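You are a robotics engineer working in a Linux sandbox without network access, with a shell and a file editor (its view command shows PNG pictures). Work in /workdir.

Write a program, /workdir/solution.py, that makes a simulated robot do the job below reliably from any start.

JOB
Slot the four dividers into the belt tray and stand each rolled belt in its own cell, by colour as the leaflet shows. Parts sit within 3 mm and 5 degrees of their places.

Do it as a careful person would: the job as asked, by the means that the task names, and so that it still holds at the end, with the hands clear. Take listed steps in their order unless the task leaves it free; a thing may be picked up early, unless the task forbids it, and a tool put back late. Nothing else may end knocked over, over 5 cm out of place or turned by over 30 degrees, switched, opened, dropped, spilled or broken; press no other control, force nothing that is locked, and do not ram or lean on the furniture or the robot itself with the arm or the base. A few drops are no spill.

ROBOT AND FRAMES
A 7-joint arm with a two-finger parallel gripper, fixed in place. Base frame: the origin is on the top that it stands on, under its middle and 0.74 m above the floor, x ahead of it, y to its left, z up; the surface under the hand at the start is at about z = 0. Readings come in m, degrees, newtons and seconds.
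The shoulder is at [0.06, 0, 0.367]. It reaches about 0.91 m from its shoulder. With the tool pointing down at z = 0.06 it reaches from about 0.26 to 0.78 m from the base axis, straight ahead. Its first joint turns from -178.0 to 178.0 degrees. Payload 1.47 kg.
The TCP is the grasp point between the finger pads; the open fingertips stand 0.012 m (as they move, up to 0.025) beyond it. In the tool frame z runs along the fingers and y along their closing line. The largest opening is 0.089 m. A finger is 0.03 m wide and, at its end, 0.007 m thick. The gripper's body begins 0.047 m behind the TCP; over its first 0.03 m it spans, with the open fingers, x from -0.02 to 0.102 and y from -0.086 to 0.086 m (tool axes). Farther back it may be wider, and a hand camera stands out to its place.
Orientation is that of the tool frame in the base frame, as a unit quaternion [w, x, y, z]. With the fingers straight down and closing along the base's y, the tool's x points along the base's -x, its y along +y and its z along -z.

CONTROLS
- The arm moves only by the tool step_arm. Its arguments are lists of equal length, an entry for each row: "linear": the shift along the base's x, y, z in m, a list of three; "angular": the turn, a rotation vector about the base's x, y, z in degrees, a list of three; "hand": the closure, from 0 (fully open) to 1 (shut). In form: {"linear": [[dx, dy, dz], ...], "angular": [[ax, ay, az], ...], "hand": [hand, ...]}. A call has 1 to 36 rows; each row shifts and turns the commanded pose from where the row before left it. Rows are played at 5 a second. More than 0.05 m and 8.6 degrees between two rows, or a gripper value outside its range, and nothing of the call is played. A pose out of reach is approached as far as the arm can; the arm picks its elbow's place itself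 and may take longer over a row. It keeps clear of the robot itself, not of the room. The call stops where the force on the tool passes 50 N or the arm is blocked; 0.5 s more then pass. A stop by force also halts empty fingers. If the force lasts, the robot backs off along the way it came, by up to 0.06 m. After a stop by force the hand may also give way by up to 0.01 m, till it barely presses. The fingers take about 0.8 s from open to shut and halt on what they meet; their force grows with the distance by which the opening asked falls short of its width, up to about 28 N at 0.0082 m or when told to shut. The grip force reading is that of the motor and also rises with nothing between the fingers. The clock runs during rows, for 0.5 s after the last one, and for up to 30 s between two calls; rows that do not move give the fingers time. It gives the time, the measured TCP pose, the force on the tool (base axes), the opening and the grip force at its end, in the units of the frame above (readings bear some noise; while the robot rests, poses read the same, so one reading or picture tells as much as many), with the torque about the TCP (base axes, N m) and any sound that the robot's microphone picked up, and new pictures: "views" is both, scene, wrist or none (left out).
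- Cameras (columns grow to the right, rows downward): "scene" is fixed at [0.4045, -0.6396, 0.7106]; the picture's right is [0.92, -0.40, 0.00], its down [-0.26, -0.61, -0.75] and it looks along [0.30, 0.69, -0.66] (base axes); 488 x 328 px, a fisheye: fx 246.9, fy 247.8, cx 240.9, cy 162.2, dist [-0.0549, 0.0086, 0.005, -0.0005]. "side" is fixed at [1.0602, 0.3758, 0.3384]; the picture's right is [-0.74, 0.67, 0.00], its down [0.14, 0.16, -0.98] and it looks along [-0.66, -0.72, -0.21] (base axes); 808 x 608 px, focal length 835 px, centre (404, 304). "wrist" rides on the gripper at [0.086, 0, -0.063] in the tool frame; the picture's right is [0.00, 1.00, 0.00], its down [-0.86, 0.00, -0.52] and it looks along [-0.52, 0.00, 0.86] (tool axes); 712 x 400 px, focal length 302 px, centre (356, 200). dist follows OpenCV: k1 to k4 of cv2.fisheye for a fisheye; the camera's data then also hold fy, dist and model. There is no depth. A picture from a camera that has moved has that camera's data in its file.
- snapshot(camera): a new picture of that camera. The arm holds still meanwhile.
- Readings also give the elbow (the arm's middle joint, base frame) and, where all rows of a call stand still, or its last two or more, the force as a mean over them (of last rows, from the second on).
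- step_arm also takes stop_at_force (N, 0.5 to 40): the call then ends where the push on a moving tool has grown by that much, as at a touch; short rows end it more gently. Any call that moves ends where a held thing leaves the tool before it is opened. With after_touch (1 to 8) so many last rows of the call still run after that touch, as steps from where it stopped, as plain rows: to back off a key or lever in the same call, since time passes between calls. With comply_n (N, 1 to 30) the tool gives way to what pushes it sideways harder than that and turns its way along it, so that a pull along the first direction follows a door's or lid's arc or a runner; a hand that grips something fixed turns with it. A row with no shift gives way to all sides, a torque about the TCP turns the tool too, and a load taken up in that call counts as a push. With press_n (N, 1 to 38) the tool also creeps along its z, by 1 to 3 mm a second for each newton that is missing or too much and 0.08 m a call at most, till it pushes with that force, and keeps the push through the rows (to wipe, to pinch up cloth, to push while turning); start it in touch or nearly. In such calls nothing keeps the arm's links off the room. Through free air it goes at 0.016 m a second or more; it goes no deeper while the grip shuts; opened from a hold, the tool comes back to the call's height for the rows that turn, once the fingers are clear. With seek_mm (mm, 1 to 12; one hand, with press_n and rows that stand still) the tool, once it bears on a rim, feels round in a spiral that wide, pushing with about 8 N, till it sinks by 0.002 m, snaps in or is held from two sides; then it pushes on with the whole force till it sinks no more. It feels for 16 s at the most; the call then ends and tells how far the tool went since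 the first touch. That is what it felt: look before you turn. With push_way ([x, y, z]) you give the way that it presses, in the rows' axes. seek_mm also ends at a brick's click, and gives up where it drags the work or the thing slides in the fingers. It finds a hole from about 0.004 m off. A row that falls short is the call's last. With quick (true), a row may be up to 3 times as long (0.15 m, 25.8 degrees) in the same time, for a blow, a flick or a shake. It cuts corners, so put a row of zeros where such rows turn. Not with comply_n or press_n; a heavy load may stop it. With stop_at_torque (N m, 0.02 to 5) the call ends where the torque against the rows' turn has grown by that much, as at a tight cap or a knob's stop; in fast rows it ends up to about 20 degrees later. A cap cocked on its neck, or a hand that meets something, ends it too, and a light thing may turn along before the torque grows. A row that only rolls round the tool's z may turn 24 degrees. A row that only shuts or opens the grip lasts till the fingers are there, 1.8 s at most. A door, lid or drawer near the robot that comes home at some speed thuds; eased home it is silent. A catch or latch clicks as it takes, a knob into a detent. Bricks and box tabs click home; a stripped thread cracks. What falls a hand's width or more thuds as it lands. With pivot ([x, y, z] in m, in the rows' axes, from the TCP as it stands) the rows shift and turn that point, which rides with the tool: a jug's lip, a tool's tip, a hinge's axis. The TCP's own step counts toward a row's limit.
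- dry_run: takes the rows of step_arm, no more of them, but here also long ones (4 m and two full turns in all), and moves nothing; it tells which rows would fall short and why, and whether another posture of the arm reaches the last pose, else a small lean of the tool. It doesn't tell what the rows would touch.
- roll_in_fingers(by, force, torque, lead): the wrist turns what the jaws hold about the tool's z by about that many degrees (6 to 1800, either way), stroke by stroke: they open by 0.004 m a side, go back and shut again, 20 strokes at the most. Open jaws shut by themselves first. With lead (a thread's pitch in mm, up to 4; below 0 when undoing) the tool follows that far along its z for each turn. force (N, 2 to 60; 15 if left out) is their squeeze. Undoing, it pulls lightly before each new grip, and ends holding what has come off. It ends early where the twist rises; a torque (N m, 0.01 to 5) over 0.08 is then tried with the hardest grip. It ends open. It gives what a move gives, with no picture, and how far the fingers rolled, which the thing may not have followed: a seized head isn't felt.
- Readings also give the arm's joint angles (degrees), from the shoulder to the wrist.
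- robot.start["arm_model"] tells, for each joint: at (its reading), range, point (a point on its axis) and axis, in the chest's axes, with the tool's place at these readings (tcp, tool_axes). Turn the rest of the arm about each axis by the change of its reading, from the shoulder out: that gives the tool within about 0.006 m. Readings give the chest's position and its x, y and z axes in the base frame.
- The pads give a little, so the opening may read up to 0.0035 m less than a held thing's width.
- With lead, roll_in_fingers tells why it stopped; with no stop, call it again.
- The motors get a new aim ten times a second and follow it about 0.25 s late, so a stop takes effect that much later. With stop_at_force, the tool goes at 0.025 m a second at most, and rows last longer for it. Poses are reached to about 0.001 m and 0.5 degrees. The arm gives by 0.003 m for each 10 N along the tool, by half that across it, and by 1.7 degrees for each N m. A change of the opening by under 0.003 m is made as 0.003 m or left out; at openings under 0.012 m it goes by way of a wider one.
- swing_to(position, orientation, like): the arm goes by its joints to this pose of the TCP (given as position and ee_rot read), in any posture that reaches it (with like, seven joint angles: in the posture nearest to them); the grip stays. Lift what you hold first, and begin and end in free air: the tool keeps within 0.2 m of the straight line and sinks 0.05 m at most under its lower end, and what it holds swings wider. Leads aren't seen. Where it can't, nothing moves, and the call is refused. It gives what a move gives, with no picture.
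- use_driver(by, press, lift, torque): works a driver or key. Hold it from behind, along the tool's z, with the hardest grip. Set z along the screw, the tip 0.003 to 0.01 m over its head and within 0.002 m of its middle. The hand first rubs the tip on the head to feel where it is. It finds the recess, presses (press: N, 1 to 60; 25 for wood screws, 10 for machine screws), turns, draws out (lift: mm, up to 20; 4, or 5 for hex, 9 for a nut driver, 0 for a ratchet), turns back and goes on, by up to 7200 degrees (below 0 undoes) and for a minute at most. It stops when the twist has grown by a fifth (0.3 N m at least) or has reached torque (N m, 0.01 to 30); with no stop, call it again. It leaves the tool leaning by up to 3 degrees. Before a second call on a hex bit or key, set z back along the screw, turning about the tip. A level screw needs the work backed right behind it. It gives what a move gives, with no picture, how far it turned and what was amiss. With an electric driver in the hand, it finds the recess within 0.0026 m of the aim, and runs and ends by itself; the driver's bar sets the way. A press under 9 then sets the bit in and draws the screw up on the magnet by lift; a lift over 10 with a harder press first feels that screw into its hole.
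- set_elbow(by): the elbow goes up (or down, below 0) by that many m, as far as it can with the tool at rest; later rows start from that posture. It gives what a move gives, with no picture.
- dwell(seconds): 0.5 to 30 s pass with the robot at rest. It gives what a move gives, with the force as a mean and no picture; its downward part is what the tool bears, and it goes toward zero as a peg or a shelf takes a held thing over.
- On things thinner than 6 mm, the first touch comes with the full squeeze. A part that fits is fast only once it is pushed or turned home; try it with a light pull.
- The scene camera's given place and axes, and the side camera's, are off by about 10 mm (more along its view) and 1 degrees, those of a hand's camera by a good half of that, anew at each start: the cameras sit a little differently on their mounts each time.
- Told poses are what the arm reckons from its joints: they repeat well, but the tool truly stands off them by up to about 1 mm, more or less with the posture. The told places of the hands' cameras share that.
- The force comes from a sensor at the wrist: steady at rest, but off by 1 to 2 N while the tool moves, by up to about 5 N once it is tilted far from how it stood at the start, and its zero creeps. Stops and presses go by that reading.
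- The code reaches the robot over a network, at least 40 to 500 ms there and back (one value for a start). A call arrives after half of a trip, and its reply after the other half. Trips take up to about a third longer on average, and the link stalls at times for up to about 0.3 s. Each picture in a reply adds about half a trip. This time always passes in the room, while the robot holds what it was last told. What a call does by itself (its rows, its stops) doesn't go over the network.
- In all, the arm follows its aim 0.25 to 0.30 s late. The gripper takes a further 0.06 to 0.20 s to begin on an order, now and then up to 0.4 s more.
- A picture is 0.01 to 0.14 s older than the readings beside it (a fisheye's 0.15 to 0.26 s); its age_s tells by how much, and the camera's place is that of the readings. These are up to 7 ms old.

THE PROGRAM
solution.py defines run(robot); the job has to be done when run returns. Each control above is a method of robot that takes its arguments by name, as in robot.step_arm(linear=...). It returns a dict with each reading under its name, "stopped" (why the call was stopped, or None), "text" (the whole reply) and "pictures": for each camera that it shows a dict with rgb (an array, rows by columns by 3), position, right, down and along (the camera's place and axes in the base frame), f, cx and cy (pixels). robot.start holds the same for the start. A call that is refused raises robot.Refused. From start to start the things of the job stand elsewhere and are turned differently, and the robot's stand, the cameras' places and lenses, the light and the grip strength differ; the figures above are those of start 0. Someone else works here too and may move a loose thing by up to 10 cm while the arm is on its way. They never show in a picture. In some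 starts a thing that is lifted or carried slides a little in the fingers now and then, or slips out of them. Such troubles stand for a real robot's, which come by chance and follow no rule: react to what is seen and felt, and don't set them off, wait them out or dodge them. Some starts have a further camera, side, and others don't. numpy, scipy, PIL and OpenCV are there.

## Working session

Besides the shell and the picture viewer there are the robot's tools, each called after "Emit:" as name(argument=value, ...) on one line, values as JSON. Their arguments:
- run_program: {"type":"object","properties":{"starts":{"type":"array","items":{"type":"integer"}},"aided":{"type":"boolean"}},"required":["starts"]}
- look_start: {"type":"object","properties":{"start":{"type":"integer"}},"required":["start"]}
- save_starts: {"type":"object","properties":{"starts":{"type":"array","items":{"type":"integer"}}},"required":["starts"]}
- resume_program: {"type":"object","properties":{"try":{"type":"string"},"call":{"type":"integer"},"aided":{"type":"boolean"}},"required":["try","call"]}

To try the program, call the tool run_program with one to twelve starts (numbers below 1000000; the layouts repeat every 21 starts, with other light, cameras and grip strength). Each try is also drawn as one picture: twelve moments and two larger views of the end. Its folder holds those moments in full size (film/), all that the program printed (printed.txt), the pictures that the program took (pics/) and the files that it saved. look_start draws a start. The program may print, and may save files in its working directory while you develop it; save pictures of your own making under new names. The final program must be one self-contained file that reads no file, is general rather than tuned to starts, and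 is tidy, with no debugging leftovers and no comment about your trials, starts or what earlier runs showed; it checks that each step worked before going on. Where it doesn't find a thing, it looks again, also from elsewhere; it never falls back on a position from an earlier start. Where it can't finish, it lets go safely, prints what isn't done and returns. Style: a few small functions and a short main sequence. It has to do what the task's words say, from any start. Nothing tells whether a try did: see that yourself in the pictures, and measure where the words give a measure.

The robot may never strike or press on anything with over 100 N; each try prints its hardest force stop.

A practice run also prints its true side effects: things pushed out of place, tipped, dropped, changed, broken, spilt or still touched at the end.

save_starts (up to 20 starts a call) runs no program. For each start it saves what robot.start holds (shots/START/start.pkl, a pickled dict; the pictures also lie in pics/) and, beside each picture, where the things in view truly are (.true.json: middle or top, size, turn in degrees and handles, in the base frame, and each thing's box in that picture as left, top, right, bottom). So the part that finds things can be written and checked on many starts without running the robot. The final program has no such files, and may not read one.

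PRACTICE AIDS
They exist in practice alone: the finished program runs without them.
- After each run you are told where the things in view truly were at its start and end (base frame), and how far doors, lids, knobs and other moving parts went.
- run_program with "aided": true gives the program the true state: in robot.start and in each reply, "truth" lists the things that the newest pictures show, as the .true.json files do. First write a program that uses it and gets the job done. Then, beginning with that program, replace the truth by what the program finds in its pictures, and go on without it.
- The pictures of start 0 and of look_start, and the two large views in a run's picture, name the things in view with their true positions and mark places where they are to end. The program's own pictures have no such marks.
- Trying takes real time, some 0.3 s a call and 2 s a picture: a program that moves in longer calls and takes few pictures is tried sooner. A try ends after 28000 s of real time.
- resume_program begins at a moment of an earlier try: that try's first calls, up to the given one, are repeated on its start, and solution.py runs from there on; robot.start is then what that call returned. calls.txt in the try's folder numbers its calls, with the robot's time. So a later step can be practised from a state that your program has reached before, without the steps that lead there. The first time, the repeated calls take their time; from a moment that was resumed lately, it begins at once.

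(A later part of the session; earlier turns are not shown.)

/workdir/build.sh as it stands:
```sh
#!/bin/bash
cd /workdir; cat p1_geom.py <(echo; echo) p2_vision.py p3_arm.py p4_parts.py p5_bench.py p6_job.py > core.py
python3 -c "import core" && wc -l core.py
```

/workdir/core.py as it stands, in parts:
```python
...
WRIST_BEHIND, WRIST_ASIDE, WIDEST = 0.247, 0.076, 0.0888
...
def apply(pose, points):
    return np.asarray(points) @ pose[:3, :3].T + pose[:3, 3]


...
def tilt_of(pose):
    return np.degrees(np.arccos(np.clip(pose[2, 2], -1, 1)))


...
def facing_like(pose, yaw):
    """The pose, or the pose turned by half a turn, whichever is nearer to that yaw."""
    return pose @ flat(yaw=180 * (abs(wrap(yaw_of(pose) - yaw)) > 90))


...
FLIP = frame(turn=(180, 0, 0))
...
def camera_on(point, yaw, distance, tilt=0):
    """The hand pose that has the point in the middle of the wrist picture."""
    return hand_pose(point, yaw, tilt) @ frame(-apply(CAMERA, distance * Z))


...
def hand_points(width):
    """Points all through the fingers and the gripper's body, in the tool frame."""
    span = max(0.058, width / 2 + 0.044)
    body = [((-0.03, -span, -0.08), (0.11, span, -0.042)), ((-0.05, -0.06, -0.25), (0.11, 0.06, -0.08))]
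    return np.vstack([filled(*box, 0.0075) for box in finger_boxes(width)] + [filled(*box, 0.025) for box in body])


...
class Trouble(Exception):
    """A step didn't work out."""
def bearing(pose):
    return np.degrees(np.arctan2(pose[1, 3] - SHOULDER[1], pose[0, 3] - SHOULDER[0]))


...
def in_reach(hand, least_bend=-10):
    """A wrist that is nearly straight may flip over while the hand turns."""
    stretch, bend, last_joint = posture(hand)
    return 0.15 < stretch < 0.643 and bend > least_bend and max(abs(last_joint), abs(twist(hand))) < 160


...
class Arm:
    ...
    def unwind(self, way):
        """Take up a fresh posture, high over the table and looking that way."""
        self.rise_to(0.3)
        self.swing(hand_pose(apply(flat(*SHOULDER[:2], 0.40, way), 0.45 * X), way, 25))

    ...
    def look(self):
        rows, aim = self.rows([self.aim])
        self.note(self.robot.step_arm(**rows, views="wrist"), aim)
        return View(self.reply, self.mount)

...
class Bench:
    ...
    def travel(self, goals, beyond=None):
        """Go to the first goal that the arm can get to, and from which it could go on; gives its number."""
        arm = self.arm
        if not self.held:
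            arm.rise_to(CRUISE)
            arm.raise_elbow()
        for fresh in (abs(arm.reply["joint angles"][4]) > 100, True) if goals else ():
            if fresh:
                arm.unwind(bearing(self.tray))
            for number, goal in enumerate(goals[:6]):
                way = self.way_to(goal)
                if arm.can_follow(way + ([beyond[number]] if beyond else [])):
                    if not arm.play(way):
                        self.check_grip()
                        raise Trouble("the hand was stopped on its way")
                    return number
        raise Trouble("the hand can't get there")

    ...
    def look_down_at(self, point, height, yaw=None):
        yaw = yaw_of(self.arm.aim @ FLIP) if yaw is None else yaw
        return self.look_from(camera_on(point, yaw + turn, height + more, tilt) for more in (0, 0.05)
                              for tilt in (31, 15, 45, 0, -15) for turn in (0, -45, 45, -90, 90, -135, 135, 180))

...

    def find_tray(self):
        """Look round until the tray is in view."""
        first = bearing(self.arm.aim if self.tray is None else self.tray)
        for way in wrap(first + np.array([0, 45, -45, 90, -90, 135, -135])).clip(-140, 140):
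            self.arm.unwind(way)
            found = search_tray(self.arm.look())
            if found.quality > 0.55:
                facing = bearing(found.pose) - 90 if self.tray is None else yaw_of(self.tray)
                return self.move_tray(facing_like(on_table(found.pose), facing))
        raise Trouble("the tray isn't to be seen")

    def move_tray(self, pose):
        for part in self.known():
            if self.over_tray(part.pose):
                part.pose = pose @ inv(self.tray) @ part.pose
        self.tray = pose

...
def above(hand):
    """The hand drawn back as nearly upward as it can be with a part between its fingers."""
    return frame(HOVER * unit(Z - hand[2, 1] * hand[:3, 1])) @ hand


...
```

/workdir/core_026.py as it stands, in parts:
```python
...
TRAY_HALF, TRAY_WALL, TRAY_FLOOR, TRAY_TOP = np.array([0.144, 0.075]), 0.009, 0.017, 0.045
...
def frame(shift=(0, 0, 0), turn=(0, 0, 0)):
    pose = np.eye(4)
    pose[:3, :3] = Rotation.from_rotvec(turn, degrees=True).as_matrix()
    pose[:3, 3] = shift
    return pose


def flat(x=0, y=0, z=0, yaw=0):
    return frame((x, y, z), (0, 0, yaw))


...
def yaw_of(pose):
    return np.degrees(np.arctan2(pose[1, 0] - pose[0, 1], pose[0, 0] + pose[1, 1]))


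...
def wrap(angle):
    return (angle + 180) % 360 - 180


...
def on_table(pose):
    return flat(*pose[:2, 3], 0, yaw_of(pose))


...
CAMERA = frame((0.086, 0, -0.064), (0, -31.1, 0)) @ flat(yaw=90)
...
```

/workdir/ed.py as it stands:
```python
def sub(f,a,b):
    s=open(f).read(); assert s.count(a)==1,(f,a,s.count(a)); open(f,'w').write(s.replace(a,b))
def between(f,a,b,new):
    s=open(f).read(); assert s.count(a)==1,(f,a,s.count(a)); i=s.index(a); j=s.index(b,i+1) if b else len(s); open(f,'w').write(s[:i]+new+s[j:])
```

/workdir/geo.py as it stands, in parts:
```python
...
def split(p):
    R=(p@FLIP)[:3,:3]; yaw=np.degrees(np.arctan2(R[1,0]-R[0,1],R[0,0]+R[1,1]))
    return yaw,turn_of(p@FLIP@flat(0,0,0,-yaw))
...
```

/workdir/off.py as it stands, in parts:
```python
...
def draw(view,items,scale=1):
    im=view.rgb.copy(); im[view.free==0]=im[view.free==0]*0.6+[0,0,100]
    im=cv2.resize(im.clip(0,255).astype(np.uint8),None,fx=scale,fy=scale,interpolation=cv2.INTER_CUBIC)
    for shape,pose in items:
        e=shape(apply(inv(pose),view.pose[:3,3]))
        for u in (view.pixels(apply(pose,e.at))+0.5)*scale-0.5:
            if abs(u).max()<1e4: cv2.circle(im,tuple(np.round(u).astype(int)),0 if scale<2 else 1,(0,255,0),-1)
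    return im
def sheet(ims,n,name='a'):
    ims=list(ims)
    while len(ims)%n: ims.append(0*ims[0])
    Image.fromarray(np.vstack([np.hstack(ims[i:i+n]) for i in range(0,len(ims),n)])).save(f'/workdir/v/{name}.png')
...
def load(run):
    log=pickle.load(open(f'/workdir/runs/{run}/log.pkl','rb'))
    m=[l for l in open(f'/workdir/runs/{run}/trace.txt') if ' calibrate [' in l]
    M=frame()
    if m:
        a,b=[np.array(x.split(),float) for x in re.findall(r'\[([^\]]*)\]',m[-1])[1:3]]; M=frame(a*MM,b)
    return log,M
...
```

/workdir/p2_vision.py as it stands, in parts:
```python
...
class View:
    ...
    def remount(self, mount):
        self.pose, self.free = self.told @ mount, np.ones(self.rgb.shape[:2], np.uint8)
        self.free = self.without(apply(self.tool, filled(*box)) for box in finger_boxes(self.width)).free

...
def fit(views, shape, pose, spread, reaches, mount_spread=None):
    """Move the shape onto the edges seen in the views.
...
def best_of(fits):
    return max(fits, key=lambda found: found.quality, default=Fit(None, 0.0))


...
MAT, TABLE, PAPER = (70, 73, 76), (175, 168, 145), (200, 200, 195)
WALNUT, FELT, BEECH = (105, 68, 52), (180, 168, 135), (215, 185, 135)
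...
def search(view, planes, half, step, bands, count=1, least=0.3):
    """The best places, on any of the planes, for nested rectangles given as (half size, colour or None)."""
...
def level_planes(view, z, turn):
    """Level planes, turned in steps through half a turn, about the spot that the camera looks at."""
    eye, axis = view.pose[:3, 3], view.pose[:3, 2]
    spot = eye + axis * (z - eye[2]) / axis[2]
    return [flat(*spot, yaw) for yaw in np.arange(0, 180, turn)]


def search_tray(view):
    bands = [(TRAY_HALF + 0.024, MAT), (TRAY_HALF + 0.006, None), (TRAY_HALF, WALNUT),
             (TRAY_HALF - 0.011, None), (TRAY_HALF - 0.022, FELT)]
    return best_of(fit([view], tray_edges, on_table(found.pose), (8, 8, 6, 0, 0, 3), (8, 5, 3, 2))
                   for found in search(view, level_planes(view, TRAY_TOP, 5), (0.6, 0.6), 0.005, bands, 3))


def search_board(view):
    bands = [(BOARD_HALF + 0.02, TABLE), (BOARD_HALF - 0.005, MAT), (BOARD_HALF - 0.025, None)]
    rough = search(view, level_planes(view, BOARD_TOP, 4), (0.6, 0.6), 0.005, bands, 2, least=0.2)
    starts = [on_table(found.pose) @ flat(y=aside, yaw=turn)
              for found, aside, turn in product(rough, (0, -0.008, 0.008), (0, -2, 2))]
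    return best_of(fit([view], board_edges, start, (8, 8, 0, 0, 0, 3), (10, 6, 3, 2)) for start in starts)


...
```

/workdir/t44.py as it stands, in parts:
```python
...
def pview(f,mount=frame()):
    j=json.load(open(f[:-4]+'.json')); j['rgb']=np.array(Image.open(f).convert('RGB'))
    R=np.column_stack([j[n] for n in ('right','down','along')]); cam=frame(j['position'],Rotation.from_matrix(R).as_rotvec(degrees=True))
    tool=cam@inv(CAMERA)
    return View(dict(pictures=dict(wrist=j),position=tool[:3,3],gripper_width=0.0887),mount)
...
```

```bash
cd /workdir && python - <<'E'
from ed import *
between('p2_vision.py','def search_tray(view):','def search_board(view):','''def search_tray(view):
    """The tray by its colours and by its edges; the edges of one corner alone also fit it turned crosswise."""
    def refined(rough):
        starts = [on_table(rough.pose) @ flat(*shift) for shift in product((0, -0.008, 0.008), repeat=2)]
        return best_of(fit([view], tray_edges, start, (8, 8, 6, 0, 0, 3), (8, 5, 3, 2)) for start in starts)

    bands = [(TRAY_HALF + 0.024, MAT), (TRAY_HALF + 0.006, None), (TRAY_HALF, WALNUT),
             (TRAY_HALF - 0.011, None), (TRAY_HALF - 0.022, FELT)]
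    seen = search(view, level_planes(view, TRAY_TOP, 5), (0.6, 0.6), 0.005, bands, 3)
    return best_of(refined(rough) for rough in seen if rough.quality > 0.8 * seen[0].quality)


''')
E
./build.sh
cat > t51.py <<'E'
from t44 import *
import core_026 as OLD
TRUE=[(420,-255,180),(255,370,-90),(477,117,-135),(255,420,-90),(255,320,-90)]
def shifted(f,d):
    v=pview(f); v.tool=v.tool@frame(d); v.told=v.tool@CAMERA; v.remount(frame()); return v
def verdict(f):
    if f.quality<=0.55: return '-'
    t=min(TRUE,key=lambda t:np.hypot(*(f.pose[:2,3]*1000-t[:2])))
    return 'o' if np.hypot(*(f.pose[:2,3]*1000-t[:2]))<25 and abs(wrap(2*(yaw_of(f.pose)-t[2])))<10 else 'X'
rng=np.random.default_rng(0)
for run in sorted(os.path.basename(d) for d in glob.glob('runs/02[346]_start*'))[int(sys.argv[1])::2]:
    swings=[int(l.split()[0]) for l in open(f'runs/{run}/calls.txt') if 'swing_to' in l and int(l.split()[0])<16]
    s=run[-3:]
    for n in swings:
        f=f'runs/{run}/pics/{n+1:03d}_wrist.png'
        if not os.path.exists(f): continue
        vs=[shifted(f,rng.normal(0,0.002,3)) for _ in range(3)]
        s+='  '+''.join(verdict(OLD.search_tray(v)) for v in vs)+'>'+''.join(verdict(search_tray(v)) for v in vs)
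    print(s,flush=True)
E
(OMP_NUM_THREADS=1 python t51.py 0 > o0.txt 2>&1 &  OMP_NUM_THREADS=1 python t51.py 1 > o1.txt 2>&1; wait); sort o0.txt o1.txt | paste - - -
```

```text
1518 core.py
504  ooo>ooo	505  --->ooX	506  ooo>ooo
507  ooo>ooo	508  ooo>ooo	509  ooo>ooo
510  ooo>ooo	511  ooo>ooo	512  ooo>ooo
513  ooo>ooo	514  ooo>ooo	515  ooo>ooo
516  ooo>ooo	517  ooo>ooo	518  ooo>ooo
519  ooo>ooo	520  oo->ooo	521  ooo>ooo
522  ooo>ooo	523  ooo>ooo	524  ooo>ooo
525  --->ooo	526  ooo>ooo	527  ooo>ooo
609  ooo>ooo	610  ooo>ooo	611  --->ooo
612  ooo>ooo	613  ooo>ooo	614  ooo>ooo
615  ooo>ooo	616  ooX>ooo	617  ooo>ooo
618  ooo>ooo	619  ooo>ooo	620  ooo>ooo
```

```bash
cd /workdir && cat > t52.py <<'E'
from t44 import *
def shifted(f,d):
    v=pview(f); v.tool=v.tool@frame(d); v.told=v.tool@CAMERA; v.remount(frame()); return v
bands = [(TRAY_HALF + 0.024, MAT), (TRAY_HALF + 0.006, None), (TRAY_HALF, WALNUT),(TRAY_HALF - 0.011, None), (TRAY_HALF - 0.022, FELT)]
rng=np.random.default_rng(1); ims=[]
for run in ('023_start505','024_start525'):
    print(run,[l.split()[0] for l in open(f'runs/{run}/calls.txt') if 'swing' in l][:3])
    for k in range(3):
        v=shifted(f'runs/{run}/pics/002_wrist.png',rng.normal(0,0.002,3)); t=search_tray(v)
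        print('  q%.2f'%t.quality,(t.pose[:3,3]*1000).round(),round(yaw_of(t.pose)),[('%.2f'%c.quality,*(c.pose[:2,3]*1000).round().tolist(),round(yaw_of(c.pose))) for c in search(v, level_planes(v, TRAY_TOP, 5), (0.6, 0.6), 0.005, bands, 3)])
    ims.append(draw(v,[(tray_edges,t.pose)]))
sheet(ims,2)
E
OMP_NUM_THREADS=1 python t52.py
```

```text
023_start505 ['1', '3']
  q0.71 [248. 379.   4.] 91 [('0.50', 257.0, 368.0, 90), ('0.42', 186.0, 443.0, 175), ('0.40', 236.0, 367.0, 70)]
  q0.63 [175. 448.   1.] -179 [('0.50', 254.0, 363.0, 90), ('0.42', 183.0, 443.0, 175), ('0.40', 185.0, 426.0, 5)]
  q0.72 [248. 377.   5.] 91 [('0.50', 256.0, 368.0, 90), ('0.42', 184.0, 443.0, 175), ('0.40', 233.0, 363.0, 70)]
024_start525 ['2', '4']Traceback (most recent call last):
  File "/workdir/t52.py", line 9, in <module>
    v=shifted(f'runs/{run}/pics/002_wrist.png',rng.normal(0,0.002,3)); t=search_tray(v)
  File "/workdir/t52.py", line 3, in shifted
    v=pview(f); v.tool=v.tool@frame(d); v.told=v.tool@CAMERA; v.remount(frame()); return v
  File "/workdir/t44.py", line 4, in pview
    j=json.load(open(f[:-4]+'.json')); j['rgb']=np.array(Image.open(f).convert('RGB'))
                ~~~~^^^^^^^^^^^^^^^^
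FileNotFoundError: [Errno 2] No such file or directory: 'runs/024_start525/pics/002_wrist.json'
```

View /workdir/v/a.png

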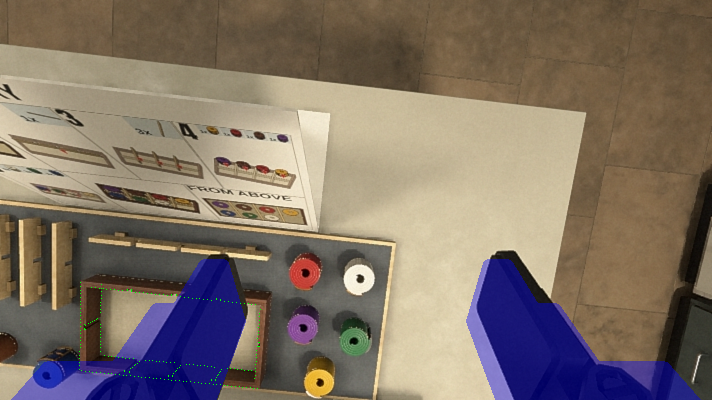

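```bash
cd /workdir && python - <<'E'
from ed import *
between('p2_vision.py','def search_tray(view):','def search_board(view):','''def search_tray(view):
    bands = [(TRAY_HALF + 0.024, MAT), (TRAY_HALF + 0.006, None), (TRAY_HALF, WALNUT),
             (TRAY_HALF - 0.011, None), (TRAY_HALF - 0.022, FELT)]
    rough = search(view, level_planes(view, TRAY_TOP, 5), (0.6, 0.6), 0.005, bands, 3)
    starts = [on_table(found.pose) @ flat(x, y) for found in rough for x, y in product((0, -0.008, 0.008), repeat=2)]
    return best_of(fit([view], tray_edges, start, (8, 8, 6, 0, 0, 3), (8, 5, 3, 2)) for start in starts)


''')
between('p5_bench.py','    def find_tray(self):','    def move_tray(self, pose):','''    def find_tray(self):
        """Look round until some of the tray is in view, then make sure of it from straight above."""
        first = bearing(self.arm.aim if self.tray is None else self.tray)
        for way in wrap(first + np.array([0, 45, -45, 90, -90, 135, -135])).clip(-140, 140):
            self.arm.unwind(way)
            glimpse = search_tray(self.arm.look())
            with suppress(Trouble):
                found = search_tray(self.look_down_at(glimpse.pose[:3, 3], 0.42)) if glimpse.quality > 0.55 else glimpse
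                if found.quality > 0.55:
                    facing = bearing(found.pose) - 90 if self.tray is None else yaw_of(self.tray)
                    return self.move_tray(facing_like(on_table(found.pose), facing))
        raise Trouble("the tray isn't to be seen")

''')
sub('p5_bench.py','arm.unwind(bearing(self.tray))','arm.unwind(bearing(goals[0] if self.tray is None else self.tray))')
E
./build.sh; awk 'length>120' core.py | wc -l; cat > t53.py <<'E'
from t44 import *
from t51 import verdict
E
python - <<'E'
from t44 import *
TRUE=[(420,-255,180),(255,370,-90),(477,117,-135),(255,420,-90),(255,320,-90)]
O={**pickle.load(open('over0.pkl','rb')),**pickle.load(open('over1.pkl','rb'))}
out=[]
for run,(v,_) in sorted(O.items()):
    v.remount(frame()); f=search_tray(v); t=min(TRUE,key=lambda t:np.hypot(*(f.pose[:2,3]*1000-t[:2])))
    out.append('%.2f/%.0f'%(f.quality,np.hypot(*(f.pose[:2,3]*1000-t[:2]))))
print(out)
# lowest point of the hand for the confirming look, against the leaflet's top
for tilt in (31,15,45,0,-15):
    h=camera_on((0.3,0.3,0),0,0.42,tilt); print(tilt,'lowest z %.3f'%apply(h,hand_points(WIDEST))[:,2].min(),'offset',(h[:2,3]-0.3).round(3),in_reach(h,25))
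h=camera_on((0.3,0.3,0.04),0,0.38,31); print('overview lowest z %.3f'%apply(h,hand_points(WIDEST))[:,2].min())
E
```

```text
1516 core.py
0
['0.95/6', '0.86/2', '0.90/3', '0.94/1', '0.92/4', '0.93/7', '0.91/2', '0.94/1', '0.89/5', '0.94/4', '0.91/6', '0.95/4', '0.93/2', '0.84/14', '0.92/3', '0.94/2', '0.94/6', '0.92/3', '0.90/7', '0.92/6', '0.90/11', '0.91/7', '0.93/5', '0.95/4']
31 lowest z 0.303 offset [-0.04  0.  ] True
15 lowest z 0.304 offset [0.05 0.  ] True
45 lowest z 0.283 offset [-0.12  0.  ] True
0 lowest z 0.284 offset [0.13 0.  ] True
-15 lowest z 0.236 offset [0.2 0. ] True
overview lowest z 0.303
```

```bash
cd /workdir && cp core.py solution.py && cp core.py core_027.py && diff core_023.py solution.py | grep '^[<>]' | cut -c1-130
```

```text
< def search(view, planes, half, step, bands, count=1):
> def search(view, planes, half, step, bands, count=1, least=0.3):
<             found += [Fit(plane @ frame(places[at]), score[at]) for at in peaks(score, 0.3, count)]
>             found += [Fit(plane @ frame(places[at]), score[at]) for at in peaks(score, least, count)]
<     return best_of(fit([view], tray_edges, on_table(found.pose), (8, 8, 6, 0, 0, 3), (8, 5, 3, 2))
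<                    for found in search(view, level_planes(view, TRAY_TOP, 5), (0.6, 0.6), 0.005, bands, 3))
>     rough = search(view, level_planes(view, TRAY_TOP, 5), (0.6, 0.6), 0.005, bands, 3)
>     starts = [on_table(found.pose) @ flat(x, y) for found in rough for x, y in product((0, -0.008, 0.008), repeat=2)]
>     return best_of(fit([view], tray_edges, start, (8, 8, 6, 0, 0, 3), (8, 5, 3, 2)) for start in starts)
<     return best_of(fit([view], board_edges, on_table(found.pose), (8, 8, 0, 0, 0, 3), (10, 6, 3, 2))
<                    for found in search(view, level_planes(view, BOARD_TOP, 4), (0.6, 0.6), 0.005, bands, 2))
>     rough = search(view, level_planes(view, BOARD_TOP, 4), (0.6, 0.6), 0.005, bands, 2, least=0.2)
>     starts = [on_table(found.pose) @ flat(y=aside, yaw=turn)
>               for found, aside, turn in product(rough, (0, -0.008, 0.008), (0, -2, 2))]
>     return best_of(fit([view], board_edges, start, (8, 8, 0, 0, 0, 3), (10, 6, 3, 2)) for start in starts)
<                 arm.unwind(bearing(self.tray))
>                 arm.unwind(bearing(goals[0] if self.tray is None else self.tray))
<         """Look round until the tray is in view."""
>         """Look round until some of the tray is in view, then make sure of it from straight above."""
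<             found = search_tray(self.arm.look())
<             if found.quality > 0.55:
<                 facing = bearing(found.pose) - 90 if self.tray is None else yaw_of(self.tray)
<                 return self.move_tray(facing_like(on_table(found.pose), facing))
>             glimpse = search_tray(self.arm.look())
>             with suppress(Trouble):
>                 found = search_tray(self.look_down_at(glimpse.pose[:3, 3], 0.42)) if glimpse.quality > 0.55 else glimpse
>                 if found.quality > 0.55:
>                     facing = bearing(found.pose) - 90 if self.tray is None else yaw_of(self.tray)
>                     return self.move_tray(facing_like(on_table(found.pose), facing))
<         return grip.cost + 60 * max(0, 0.17 - posture(hand)[0]) + max(0, tilt_of(hand @ FLIP) - 40) / 30
>         return grip.cost + 60 * max(0, 0.19 - posture(hand)[0]) + max(0, tilt_of(hand @ FLIP) - 40) / 30
```

Emit:
run_program(starts=[642,643,644,645,646,647,648,649,650,651,652,653])

```text
start 642: the program ran to its end; ended at 525 s after 334 calls; force stops 0; side effects: none; picture: runs/027_start642/film.png
truly, at the start (base frame, m): long divider middle [0.42, -0.395, 0.025], turned 180.0 degrees; short divider middle [0.61, -0.345, 0.025], turned -90.0 degrees; short divider middle [0.66, -0.345, 0.025], turned -90.0 degrees; short divider middle [0.71, -0.345, 0.025], turned -90.0 degrees; purple belt roll middle [0.215, -0.288, 0.029], turned 120.0 degrees; brown belt roll middle [0.707, -0.131, 0.025], turned -21.0 degrees; red belt roll middle [0.213, -0.37, 0.029], turned 171.0 degrees; yellow belt roll middle [0.181, -0.198, 0.029], turned 97.0 degrees; blue belt roll middle [0.652, -0.22, 0.029], turned 18.0 degrees; green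 belt roll middle [0.114, -0.274, 0.029], turned -112.0 degrees; white belt roll middle [0.135, -0.378, 0.029], turned 102.0 degrees; belt tray middle [0.42, -0.255, 0.028], turned 180.0 degrees; belt board middle [0.42, -0.29, 0.01], turned 180.0 degrees
truly, at the end (base frame, m): long divider middle [0.421, -0.257, 0.031], turned -180.0 degrees; short divider middle [0.49, -0.256, 0.031], turned 90.0 degrees; short divider middle [0.421, -0.257, 0.031], turned -90.0 degrees; short divider middle [0.352, -0.257, 0.031], turned -90.0 degrees; purple belt roll middle [0.525, -0.289, 0.035], turned 120.0 degrees; brown belt roll middle [0.455, -0.288, 0.035], turned 120.0 degrees; red belt roll middle [0.387, -0.289, 0.035], turned 120.0 degrees; yellow belt roll middle [0.318, -0.29, 0.035], turned 120.0 degrees; blue belt roll middle [0.524, -0.22, 0.035], turned 121.0 degrees; green belt roll middle [0.455, -0.22, 0.035], turned 119.0 degrees; white belt roll middle [0.386, -0.22, 0.035], turned 121.0 degrees; belt tray middle [0.421, -0.257, 0.028], turned -180.0 degrees; belt board middle [0.42, -0.29, 0.01], turned 180.0 degrees; leaflet middle [0.42, -0.535, 0.133], turned 180.0 degrees

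start 643: the program ran to its end; ended at 602 s after 341 calls; force stops 0; side effects: none; picture: runs/027_start643/film.png
truly, at the start (base frame, m): long divider middle [0.395, 0.42, 0.025], turned -90.0 degrees; short divider middle [0.345, 0.61, 0.025], turned 0.0 degrees; short divider middle [0.345, 0.66, 0.025], turned 0.0 degrees; short divider middle [0.345, 0.71, 0.025], turned 0.0 degrees; purple belt roll middle [0.273, 0.23, 0.029], turned -8.0 degrees; brown belt roll middle [0.162, 0.726, 0.029], turned -113.0 degrees; red belt roll middle [0.379, 0.232, 0.029], turned 41.0 degrees; yellow belt roll middle [0.198, 0.181, 0.029], turned -173.0 degrees; blue belt roll middle [0.174, 0.616, 0.029], turned 61.0 degrees; green belt roll middle [0.228, 0.105, 0.029], turned -70.0 degrees; white belt roll middle [0.324, 0.103, 0.029], turned 27.0 degrees; belt tray middle [0.255, 0.42, 0.028], turned -90.0 degrees; belt board middle [0.29, 0.42, 0.01], turned -90.0 degrees; leaflet middle [0.535, 0.42, 0.133], turned -90.0 degrees
truly, at the end (base frame, m): long divider middle [0.255, 0.42, 0.031], turned -90.0 degrees; short divider middle [0.255, 0.489, 0.031], turned 0.0 degrees; short divider middle [0.256, 0.421, 0.031], turned 0.0 degrees; short divider middle [0.255, 0.352, 0.031], turned 0.0 degrees; purple belt roll middle [0.289, 0.523, 0.035], turned -149.0 degrees; brown belt roll middle [0.288, 0.454, 0.035], turned -151.0 degrees; red belt roll middle [0.29, 0.386, 0.035], turned -150.0 degrees; yellow belt roll middle [0.289, 0.316, 0.035], turned -153.0 degrees; blue belt roll middle [0.219, 0.523, 0.035], turned -150.0 degrees; green belt roll middle [0.22, 0.455, 0.035], turned -150.0 degrees; white belt roll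 middle [0.22, 0.386, 0.035], turned -151.0 degrees; belt tray middle [0.255, 0.42, 0.028], turned -90.0 degrees; belt board middle [0.29, 0.42, 0.01], turned -90.0 degrees; leaflet middle [0.535, 0.42, 0.133], turned -90.0 degrees

start 644: the program ran to its end; ended at 632 s after 326 calls; force stops 0; side effects: none; picture: runs/027_start644/film.png
truly, at the start (base frame, m): long divider middle [0.395, 0.37, 0.025], turned -90.0 degrees; short divider middle [0.345, 0.56, 0.025], turned 0.0 degrees; short divider middle [0.345, 0.61, 0.025], turned 0.0 degrees; short divider middle [0.345, 0.66, 0.025], turned 0.0 degrees; purple belt roll middle [0.288, 0.165, 0.029], turned -150.0 degrees; brown belt roll middle [0.208, 0.654, 0.029], turned -125.0 degrees; red belt roll middle [0.378, 0.17, 0.029], turned -156.0 degrees; yellow belt roll middle [0.198, 0.131, 0.029], turned -173.0 degrees; blue belt roll middle [0.175, 0.575, 0.029], turned -173.0 degrees; green belt roll middle [0.288, 0.079, 0.029], turned -130.0 degrees; white belt roll middle [0.412, 0.095, 0.029], turned 89.0 degrees; leaflet middle [0.535, 0.37, 0.133], turned -90.0 degrees; belt tray middle [0.255, 0.37, 0.028], turned -90.0 degrees; belt board middle [0.29, 0.37, 0.01], turned -90.0 degrees
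truly, at the end (base frame, m): long divider middle [0.255, 0.371, 0.031], turned -90.0 degrees; short divider middle [0.255, 0.44, 0.031], turned 0.0 degrees; short divider middle [0.255, 0.371, 0.031], turned 0.0 degrees; short divider middle [0.256, 0.302, 0.031], turned 0.0 degrees; purple belt roll middle [0.288, 0.475, 0.035], turned -152.0 degrees; brown belt roll middle [0.288, 0.406, 0.035], turned -151.0 degrees; red belt roll middle [0.288, 0.337, 0.035], turned -150.0 degrees; yellow belt roll middle [0.288, 0.268, 0.035], turned -151.0 degrees; blue belt roll middle [0.219, 0.474, 0.035], turned -151.0 degrees; green belt roll middle [0.219, 0.405, 0.035], turned -152.0 degrees; white belt roll middle [0.219, 0.336, 0.035], turned -152.0 degrees; belt tray middle [0.255, 0.37, 0.028], turned -90.0 degrees; belt board middle [0.29, 0.37, 0.01], turned -90.0 degrees; leaflet middle [0.535, 0.37, 0.133], turned -90.0 degrees
Going on, as the brown belt has moved.

start 645: the program ran to its end; ended at 586 s after 317 calls; force stops 0; side effects: none; picture: runs/027_start645/film.png
truly, at the start (base frame, m): long divider middle [0.395, 0.42, 0.025], turned -90.0 degrees; short divider middle [0.345, 0.61, 0.025], turned 0.0 degrees; short divider middle [0.345, 0.66, 0.025], turned 0.0 degrees; short divider middle [0.345, 0.71, 0.025], turned 0.0 degrees; purple belt roll middle [0.288, 0.215, 0.029], turned -150.0 degrees; brown belt roll middle [0.189, 0.694, 0.029], turned 92.0 degrees; red belt roll middle [0.369, 0.233, 0.029], turned -170.0 degrees; yellow belt roll middle [0.198, 0.181, 0.029], turned -173.0 degrees; blue belt roll middle [0.148, 0.616, 0.029], turned -79.0 degrees; green belt roll middle [0.288, 0.129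, 0.029], turned -130.0 degrees; white belt roll middle [0.388, 0.106, 0.029], turned -177.0 degrees; belt tray middle [0.255, 0.42, 0.028], turned -90.0 degrees; belt board middle [0.29, 0.42, 0.01], turned -90.0 degrees; leaflet middle [0.543, 0.37, 0.133], turned -92.0 degrees
truly, at the end (base frame, m): long divider middle [0.255, 0.42, 0.031], turned -90.0 degrees; short divider middle [0.255, 0.489, 0.031], turned 0.0 degrees; short divider middle [0.254, 0.42, 0.031], turned 0.0 degrees; short divider middle [0.254, 0.351, 0.031], turned 0.0 degrees; purple belt roll middle [0.287, 0.524, 0.035], turned -151.0 degrees; brown belt roll middle [0.288, 0.455, 0.035], turned -150.0 degrees; red belt roll middle [0.287, 0.386, 0.035], turned -151.0 degrees; yellow belt roll middle [0.287, 0.317, 0.035], turned -153.0 degrees; blue belt roll middle [0.219, 0.524, 0.035], turned -152.0 degrees; green belt roll middle [0.219, 0.455, 0.035], turned -152.0 degrees; white belt roll middle [0.218, 0.386, 0.035], turned -151.0 degrees; belt tray middle [0.255, 0.42, 0.028], turned -90.0 degrees; belt board middle [0.29, 0.42, 0.01], turned -90.0 degrees; leaflet middle [0.543, 0.37, 0.133], turned -92.0 degrees

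start 646: the program ran to its end; ended at 204 s after 103 calls; force stops 0; side effects: none; picture: runs/027_start646/film.png
truly, at the start (base frame, m): long divider middle [0.395, 0.42, 0.025], turned -90.0 degrees; short divider middle [0.345, 0.61, 0.025], turned 0.0 degrees; short divider middle [0.345, 0.66, 0.025], turned 0.0 degrees; short divider middle [0.345, 0.71, 0.025], turned 0.0 degrees; purple belt roll middle [0.288, 0.215, 0.029], turned -150.0 degrees; brown belt roll middle [0.151, 0.713, 0.029], turned 69.0 degrees; red belt roll middle [0.378, 0.22, 0.029], turned -156.0 degrees; yellow belt roll middle [0.198, 0.181, 0.029], turned -173.0 degrees; blue belt roll middle [0.203, 0.619, 0.029], turned -138.0 degrees; green belt roll middle [0.255, 0.103, 0.029], turned -10.0 degrees; white belt roll middle [0.378, 0.135, 0.029], turned -168.0 degrees; leaflet middle [0.537, 0.371, 0.133], turned -91.0 degrees
truly, at the end (base frame, m): long divider middle [0.395, 0.42, 0.025], turned -90.0 degrees; short divider middle [0.345, 0.61, 0.025], turned 0.0 degrees; short divider middle [0.345, 0.66, 0.025], turned 0.0 degrees; short divider middle [0.345, 0.71, 0.025], turned 0.0 degrees; purple belt roll middle [0.288, 0.215, 0.029], turned -150.0 degrees; brown belt roll middle [0.151, 0.713, 0.029], turned 69.0 degrees; red belt roll middle [0.378, 0.22, 0.029], turned -156.0 degrees; yellow belt roll middle [0.198, 0.181, 0.029], turned -173.0 degrees; blue belt roll middle [0.203, 0.619, 0.029], turned -138.0 degrees; green belt roll middle [0.255, 0.103, 0.029], turned -10.0 degrees; white belt roll middle [0.378, 0.135, 0.029], turned -168.0 degrees
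Going on, as the hand can't get there.
Going on, as the hand can't get there.
Going on, as the hand can't get there.
Not done: nothing is placed, as the tray and its leaflet weren't made out.

start 647: the program ran to its end; ended at 621 s after 379 calls; force stops 0; side effects: none; picture: runs/027_start647/film.png
truly, at the start (base frame, m): long divider middle [0.395, 0.37, 0.025], turned -90.0 degrees; short divider middle [0.345, 0.56, 0.025], turned 0.0 degrees; short divider middle [0.345, 0.61, 0.025], turned 0.0 degrees; short divider middle [0.345, 0.66, 0.025], turned 0.0 degrees; purple belt roll middle [0.289, 0.182, 0.029], turned -2.0 degrees; brown belt roll middle [0.168, 0.676, 0.029], turned -71.0 degrees; red belt roll middle [0.381, 0.15, 0.029], turned 175.0 degrees; yellow belt roll middle [0.198, 0.131, 0.029], turned -173.0 degrees; blue belt roll middle [0.21, 0.56, 0.029], turned 77.0 degrees; green belt roll middle [0.277, 0.111, 0.029], turned -14.0 degrees; white belt roll middle [0.388, 0.056, 0.029], turned 21.0 degrees; leaflet middle [0.543, 0.384, 0.133], turned -88.0 degrees; belt tray middle [0.255, 0.37, 0.028], turned -90.0 degrees; belt board middle [0.29, 0.37, 0.01], turned -90.0 degrees
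truly, at the end (base frame, m): long divider middle [0.255, 0.37, 0.031], turned -90.0 degrees; short divider middle [0.255, 0.439, 0.031], turned 0.0 degrees; short divider middle [0.256, 0.37, 0.031], turned 0.0 degrees; short divider middle [0.255, 0.301, 0.031], turned 0.0 degrees; purple belt roll middle [0.288, 0.474, 0.035], turned -153.0 degrees; brown belt roll middle [0.288, 0.406, 0.035], turned -152.0 degrees; red belt roll middle [0.287, 0.337, 0.035], turned -151.0 degrees; yellow belt roll middle [0.287, 0.267, 0.035], turned -153.0 degrees; blue belt roll middle [0.219, 0.473, 0.035], turned -151.0 degrees; green belt roll middle [0.218, 0.404, 0.035], turned -151.0 degrees; white belt roll middle [0.219, 0.336, 0.035], turned -151.0 degrees; belt tray middle [0.255, 0.37, 0.028], turned -90.0 degrees; belt board middle [0.29, 0.37, 0.01], turned -90.0 degrees; leaflet middle [0.543, 0.384, 0.133], turned -88.0 degrees
Going on, as the yellow belt has moved.
Going on, as the yellow belt slipped out.

start 648: the program ran to its end; ended at 958 s after 532 calls; force stops 0; side effects: none; picture: runs/027_start648/film.png
truly, at the start (base frame, m): long divider middle [0.42, -0.395, 0.025], turned 180.0 degrees; short divider middle [0.61, -0.345, 0.025], turned -90.0 degrees; short divider middle [0.66, -0.345, 0.025], turned -90.0 degrees; short divider middle [0.71, -0.345, 0.025], turned -90.0 degrees; purple belt roll middle [0.215, -0.288, 0.029], turned 120.0 degrees; brown belt roll middle [0.721, -0.135, 0.026], turned 6.0 degrees; red belt roll middle [0.22, -0.378, 0.029], turned 114.0 degrees; yellow belt roll middle [0.181, -0.198, 0.029], turned 97.0 degrees; blue belt roll middle [0.628, -0.186, 0.029], turned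 -102.0 degrees; green belt roll middle [0.123, -0.322, 0.029], turned 177.0 degrees; white belt roll middle [0.122, -0.414, 0.029], turned 52.0 degrees; belt tray middle [0.42, -0.255, 0.028], turned 180.0 degrees; belt board middle [0.42, -0.29, 0.01], turned 180.0 degrees
truly, at the end (base frame, m): long divider middle [0.42, -0.254, 0.031], turned -180.0 degrees; short divider middle [0.49, -0.255, 0.031], turned 90.0 degrees; short divider middle [0.42, -0.254, 0.031], turned -90.0 degrees; short divider middle [0.351, -0.254, 0.031], turned -90.0 degrees; purple belt roll middle [0.523, -0.286, 0.035], turned 116.0 degrees; brown belt roll middle [0.454, -0.286, 0.035], turned 119.0 degrees; red belt roll middle [0.386, -0.287, 0.035], turned 118.0 degrees; yellow belt roll middle [0.317, -0.287, 0.035], turned 119.0 degrees; blue belt roll middle [0.524, -0.219, 0.035], turned 120.0 degrees; green belt roll middle [0.455, -0.218, 0.035], turned 119.0 degrees; white belt roll middle [0.386, -0.22, 0.035], turned 120.0 degrees; belt tray middle [0.42, -0.254, 0.028], turned -180.0 degrees; belt board middle [0.42, -0.29, 0.01], turned 180.0 degrees; leaflet middle [0.42, -0.535, 0.133], turned 180.0 degrees
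Going on, as the middle short divider slipped out.
Going on, as the fingers missed the middle short divider.
Going on, as the middle short divider isn't in its place yet.
Going on, as the hand was stopped on its way.
Going on, as the fingers missed the purple belt.
Going on, as the blue belt slipped out.
Going on, as the blue belt slipped out.

start 649: the program ran to its end; ended at 517 s after 317 calls; force stops 0; side effects: none; picture: runs/027_start649/film.png
truly, at the start (base frame, m): long divider middle [0.395, 0.37, 0.025], turned -90.0 degrees; short divider middle [0.345, 0.56, 0.025], turned 0.0 degrees; short divider middle [0.345, 0.61, 0.025], turned 0.0 degrees; short divider middle [0.345, 0.66, 0.025], turned 0.0 degrees; purple belt roll middle [0.288, 0.165, 0.029], turned -150.0 degrees; brown belt roll middle [0.165, 0.667, 0.029], turned -56.0 degrees; red belt roll middle [0.378, 0.17, 0.029], turned -156.0 degrees; yellow belt roll middle [0.198, 0.131, 0.029], turned -173.0 degrees; blue belt roll middle [0.203, 0.569, 0.029], turned -138.0 degrees; green belt roll middle [0.273, 0.067, 0.029], turned 131.0 degrees; white belt roll middle [0.378, 0.085, 0.029], turned -167.0 degrees; belt tray middle [0.255, 0.37, 0.028], turned -90.0 degrees; belt board middle [0.29, 0.37, 0.01], turned -90.0 degrees
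truly, at the end (base frame, m): long divider middle [0.255, 0.371, 0.031], turned -90.0 degrees; short divider middle [0.254, 0.439, 0.031], turned 0.0 degrees; short divider middle [0.254, 0.37, 0.031], turned 0.0 degrees; short divider middle [0.255, 0.302, 0.031], turned 0.0 degrees; purple belt roll middle [0.289, 0.474, 0.035], turned -152.0 degrees; brown belt roll middle [0.287, 0.405, 0.035], turned -153.0 degrees; red belt roll middle [0.287, 0.336, 0.035], turned -152.0 degrees; yellow belt roll middle [0.288, 0.268, 0.035], turned -152.0 degrees; blue belt roll middle [0.22, 0.474, 0.035], turned -152.0 degrees; green belt roll middle [0.22, 0.405, 0.035], turned -153.0 degrees; white belt roll middle [0.218, 0.336, 0.035], turned -152.0 degrees; belt tray middle [0.255, 0.37, 0.028], turned -90.0 degrees; belt board middle [0.29, 0.37, 0.01], turned -90.0 degrees; leaflet middle [0.543, 0.356, 0.133], turned -92.0 degrees

start 650: the program ran to its end; ended at 624 s after 319 calls; force stops 0; side effects: none; picture: runs/027_start650/film.png
truly, at the start (base frame, m): long divider middle [0.395, 0.42, 0.025], turned -90.0 degrees; short divider middle [0.345, 0.61, 0.025], turned 0.0 degrees; short divider middle [0.345, 0.66, 0.025], turned 0.0 degrees; short divider middle [0.345, 0.71, 0.025], turned 0.0 degrees; purple belt roll middle [0.288, 0.215, 0.029], turned -150.0 degrees; brown belt roll middle [0.175, 0.7, 0.029], turned 172.0 degrees; red belt roll middle [0.378, 0.22, 0.029], turned -156.0 degrees; yellow belt roll middle [0.213, 0.232, 0.029], turned 83.0 degrees; blue belt roll middle [0.163, 0.623, 0.029], turned 157.0 degrees; green belt roll middle [0.288, 0.129, 0.029], turned -130.0 degrees; white belt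 roll middle [0.38, 0.105, 0.029], turned -169.0 degrees; belt tray middle [0.255, 0.42, 0.028], turned -90.0 degrees; belt board middle [0.29, 0.42, 0.01], turned -90.0 degrees; leaflet middle [0.535, 0.42, 0.133], turned -90.0 degrees
truly, at the end (base frame, m): long divider middle [0.255, 0.42, 0.031], turned -90.0 degrees; short divider middle [0.256, 0.489, 0.031], turned 0.0 degrees; short divider middle [0.255, 0.42, 0.031], turned 0.0 degrees; short divider middle [0.256, 0.351, 0.031], turned 0.0 degrees; purple belt roll middle [0.289, 0.524, 0.035], turned -151.0 degrees; brown belt roll middle [0.288, 0.455, 0.035], turned -151.0 degrees; red belt roll middle [0.288, 0.386, 0.035], turned -151.0 degrees; yellow belt roll middle [0.288, 0.317, 0.035], turned -152.0 degrees; blue belt roll middle [0.22, 0.524, 0.035], turned -152.0 degrees; green belt roll middle [0.22, 0.454, 0.035], turned -152.0 degrees; white belt roll middle [0.219, 0.386, 0.035], turned -151.0 degrees; belt tray middle [0.255, 0.42, 0.028], turned -90.0 degrees; belt board middle [0.29, 0.42, 0.01], turned -90.0 degrees; leaflet middle [0.535, 0.42, 0.133], turned -90.0 degrees

start 651: the program ran to its end; ended at 545 s after 326 calls; force stops 0; side effects: none; picture: runs/027_start651/film.png
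truly, at the start (base frame, m): long divider middle [0.42, -0.395, 0.025], turned 180.0 degrees; short divider middle [0.61, -0.345, 0.025], turned -90.0 degrees; short divider middle [0.66, -0.345, 0.025], turned -90.0 degrees; short divider middle [0.71, -0.345, 0.025], turned -90.0 degrees; purple belt roll middle [0.215, -0.288, 0.029], turned 120.0 degrees; brown belt roll middle [0.715, -0.181, 0.029], turned 24.0 degrees; red belt roll middle [0.238, -0.386, 0.029], turned -169.0 degrees; yellow belt roll middle [0.181, -0.198, 0.029], turned 97.0 degrees; blue belt roll middle [0.611, -0.167, 0.029], turned -173.0 degrees; green belt roll middle [0.105, -0.299, 0.029], turned 130.0 degrees; white belt roll middle [0.135, -0.397, 0.029], turned -110.0 degrees; leaflet middle [0.42, -0.535, 0.133], turned -180.0 degrees; belt board middle [0.42, -0.29, 0.01], turned 180.0 degrees; belt tray middle [0.42, -0.255, 0.028], turned 180.0 degrees
truly, at the end (base frame, m): long divider middle [0.42, -0.255, 0.031], turned -180.0 degrees; short divider middle [0.489, -0.255, 0.031], turned 90.0 degrees; short divider middle [0.42, -0.255, 0.031], turned -90.0 degrees; short divider middle [0.351, -0.256, 0.031], turned -90.0 degrees; purple belt roll middle [0.524, -0.288, 0.035], turned 118.0 degrees; brown belt roll middle [0.455, -0.288, 0.035], turned 119.0 degrees; red belt roll middle [0.386, -0.287, 0.035], turned 119.0 degrees; yellow belt roll middle [0.317, -0.288, 0.035], turned 119.0 degrees; blue belt roll middle [0.524, -0.219, 0.035], turned 120.0 degrees; green belt roll middle [0.454, -0.218, 0.035], turned 117.0 degrees; white belt roll middle [0.385, -0.219, 0.035], turned 118.0 degrees; belt tray middle [0.42, -0.255, 0.028], turned -180.0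 degrees; belt board middle [0.42, -0.29, 0.01], turned -180.0 degrees; leaflet middle [0.42, -0.535, 0.133], turned -180.0 degrees

start 652: the program ran to its end; ended at 708 s after 375 calls; force stops 0; side effects: none; picture: runs/027_start652/film.png
truly, at the start (base frame, m): long divider middle [0.395, 0.37, 0.025], turned -90.0 degrees; short divider middle [0.345, 0.56, 0.025], turned 0.0 degrees; short divider middle [0.345, 0.61, 0.025], turned 0.0 degrees; short divider middle [0.345, 0.66, 0.025], turned 0.0 degrees; purple belt roll middle [0.282, 0.159, 0.029], turned 121.0 degrees; brown belt roll middle [0.208, 0.654, 0.029], turned -125.0 degrees; red belt roll middle [0.373, 0.155, 0.029], turned 177.0 degrees; yellow belt roll middle [0.198, 0.131, 0.029], turned -173.0 degrees; blue belt roll middle [0.171, 0.569, 0.029], turned -2.0 degrees; green belt roll middle [0.267, 0.07, 0.029], turned -173.0 degrees; white belt roll middle [0.378, 0.085, 0.029], turned -168.0 degrees; belt tray middle [0.255, 0.37, 0.028], turned -90.0 degrees; belt board middle [0.29, 0.37, 0.01], turned -90.0 degrees; leaflet middle [0.535, 0.37, 0.133], turned -90.0 degrees
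truly, at the end (base frame, m): long divider middle [0.255, 0.371, 0.031], turned -90.0 degrees; short divider middle [0.255, 0.44, 0.031], turned 0.0 degrees; short divider middle [0.255, 0.371, 0.031], turned 0.0 degrees; short divider middle [0.256, 0.302, 0.031], turned 0.0 degrees; purple belt roll middle [0.288, 0.474, 0.035], turned -151.0 degrees; brown belt roll middle [0.288, 0.406, 0.035], turned -151.0 degrees; red belt roll middle [0.287, 0.337, 0.035], turned -153.0 degrees; yellow belt roll middle [0.288, 0.267, 0.035], turned -151.0 degrees; blue belt roll middle [0.219, 0.473, 0.035], turned -151.0 degrees; green belt roll middle [0.22, 0.405, 0.035], turned -151.0 degrees; white belt roll middle [0.219, 0.336, 0.035], turned -151.0 degrees; belt tray middle [0.255, 0.371, 0.028], turned -90.0 degrees; belt board middle [0.29, 0.37, 0.01], turned -90.0 degrees; leaflet middle [0.535, 0.37, 0.133], turned -90.0 degrees
Going on, as the red belt has moved.
Going on, as the red belt isn't in its place yet.
Going on, as the green belt slipped out.

start 653: the program ran to its end; ended at 817 s after 428 calls; force stops 0; side effects: none; picture: runs/027_start653/film.png
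truly, at the start (base frame, m): long divider middle [0.42, -0.395, 0.025], turned 180.0 degrees; short divider middle [0.61, -0.345, 0.025], turned -90.0 degrees; short divider middle [0.66, -0.345, 0.025], turned -90.0 degrees; short divider middle [0.71, -0.345, 0.025], turned -90.0 degrees; purple belt roll middle [0.215, -0.288, 0.029], turned 120.0 degrees; brown belt roll middle [0.721, -0.132, 0.025], turned -77.0 degrees; red belt roll middle [0.22, -0.378, 0.029], turned 114.0 degrees; yellow belt roll middle [0.181, -0.198, 0.029], turned 97.0 degrees; blue belt roll middle [0.619, -0.203, 0.029], turned 132.0 degrees; green belt roll middle [0.103, -0.248, 0.029], turned 97.0 degrees; white belt roll middle [0.147, -0.367, 0.029], turned -103.0 degrees; belt tray middle [0.42, -0.255, 0.028], turned 180.0 degrees; belt board middle [0.42, -0.29, 0.01], turned 180.0 degrees; leaflet middle [0.471, -0.536, 0.133], turned -180.0 degrees
truly, at the end (base frame, m): long divider middle [0.42, -0.255, 0.031], turned -180.0 degrees; short divider middle [0.489, -0.255, 0.031], turned 90.0 degrees; short divider middle [0.421, -0.255, 0.031], turned -90.0 degrees; short divider middle [0.351, -0.255, 0.031], turned -90.0 degrees; purple belt roll middle [0.524, -0.288, 0.035], turned 119.0 degrees; brown belt roll middle [0.456, -0.287, 0.035], turned 117.0 degrees; red belt roll middle [0.387, -0.288, 0.035], turned 120.0 degrees; yellow belt roll middle [0.318, -0.288, 0.035], turned 117.0 degrees; blue belt roll middle [0.523, -0.219, 0.035], turned 119.0 degrees; green belt roll middle [0.455, -0.219, 0.035], turned 117.0 degrees; white belt roll middle [0.386, -0.218, 0.035], turned 116.0 degrees; belt tray middle [0.42, -0.255, 0.028], turned -180.0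 degrees; belt board middle [0.42, -0.29, 0.01], turned 180.0 degrees; leaflet middle [0.471, -0.536, 0.133], turned -180.0 degrees
Going on, as the yellow belt isn't in its place yet.
Going on, as the white belt slipped out.
Going on, as the green belt slipped out.
Going on, as the fingers didn't get round the green belt.
```

```bash
cd /workdir; sed 's/ s step_arm//; s/ s dry_run/ DRY/' runs/027_start646/calls.txt | head -42 | tr '\n' ';'; echo; cat > t54.py <<'E'
from t44 import *
run='027_start646'; fs=sorted(glob.glob(f'runs/{run}/pics/*_wrist.png'))[1:]; print([os.path.basename(f)[:3] for f in fs])
ims=[]
for f in fs[:8]:
    v=pview(f); t=search_tray(v); print(f[-13:-10],(v.tool[:3,3]*1000).round(),'yaw %.0f tilt %.0f'%(yaw_of(v.tool@FLIP),tilt_of(v.tool@FLIP)),'tray q%.2f'%t.quality,None if t.pose is None else ((t.pose[:3,3]*1000).round(),round(yaw_of(t.pose))))
    ims.append(cv2.resize(draw(v,[(tray_edges,t.pose)] if t.pose is not None else []),None,fx=0.6,fy=0.6,interpolation=cv2.INTER_AREA))
sheet(ims,3)
E
OMP_NUM_THREADS=1 python t54.py
```

```text
1 3.5 s swing_to;2 4.3;3 5.7 DRY;4 9.2;5 10.1;6 12.4 s set_elbow;7 13.7 s set_elbow;8 13.8 DRY;9 15.2;10 16.1;11 16.2 DRY;12 18.2;13 19.0;14 19.9;15 20.0 DRY;16 23.4;17 24.2;18 25.3;19 25.4 DRY;20 28.8;21 29.6;22 41.2;23 41.5 DRY;24 49.3;25 53.5;26 54.6;27 57.4 s set_elbow;28 58.6 s set_elbow;29 58.7 DRY;30 60.9;31 61.7;32 63.3 DRY;33 65.1;34 65.9;35 68.9;36 73.6 s swing_to;37 74.4;38 75.8 DRY;39 78.6;40 79.4;41 80.9 DRY;42 82.7;
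['002', '006', '012', '016', '021', '026', '033', '040', '043', '048', '052', '055', '059', '065', '071', '079', '084', '088', '092', '095', '099', '102', '108', '113', '120', '125', '129']
002 [508.  55. 400.] yaw 7 tilt 25 tray q0.81 (array([257., 421.,   4.]), 90)
006 [217. 416. 325.] yaw 7 tilt 31 tray q0.89 (array([256., 425.,  -0.]), 90)
012 [216. 424. 321.] yaw 1 tilt 31 tray q0.91 (array([257., 425.,   0.]), 90)
016 [278. 495. 156.] yaw 1 tilt 0 tray q0.83 (array([256., 425.,  -2.]), 90)
021 [255. 447. 156.] yaw 91 tilt 0 tray q0.58 (array([250., 489.,  -1.]), 90)
026 [234. 355. 157.] yaw -179 tilt 0 tray q0.37 (array([252., 414.,  -1.]), 92)
033 [ 113. -302.  206.] yaw 180 tilt 0 tray q0.18 (array([ 145., -167.,   -1.]), 0)
040 [ 113. -217.  205.] yaw 180 tilt 0 tray q0.29 (array([ 371., -141.,    2.]), 0)
```

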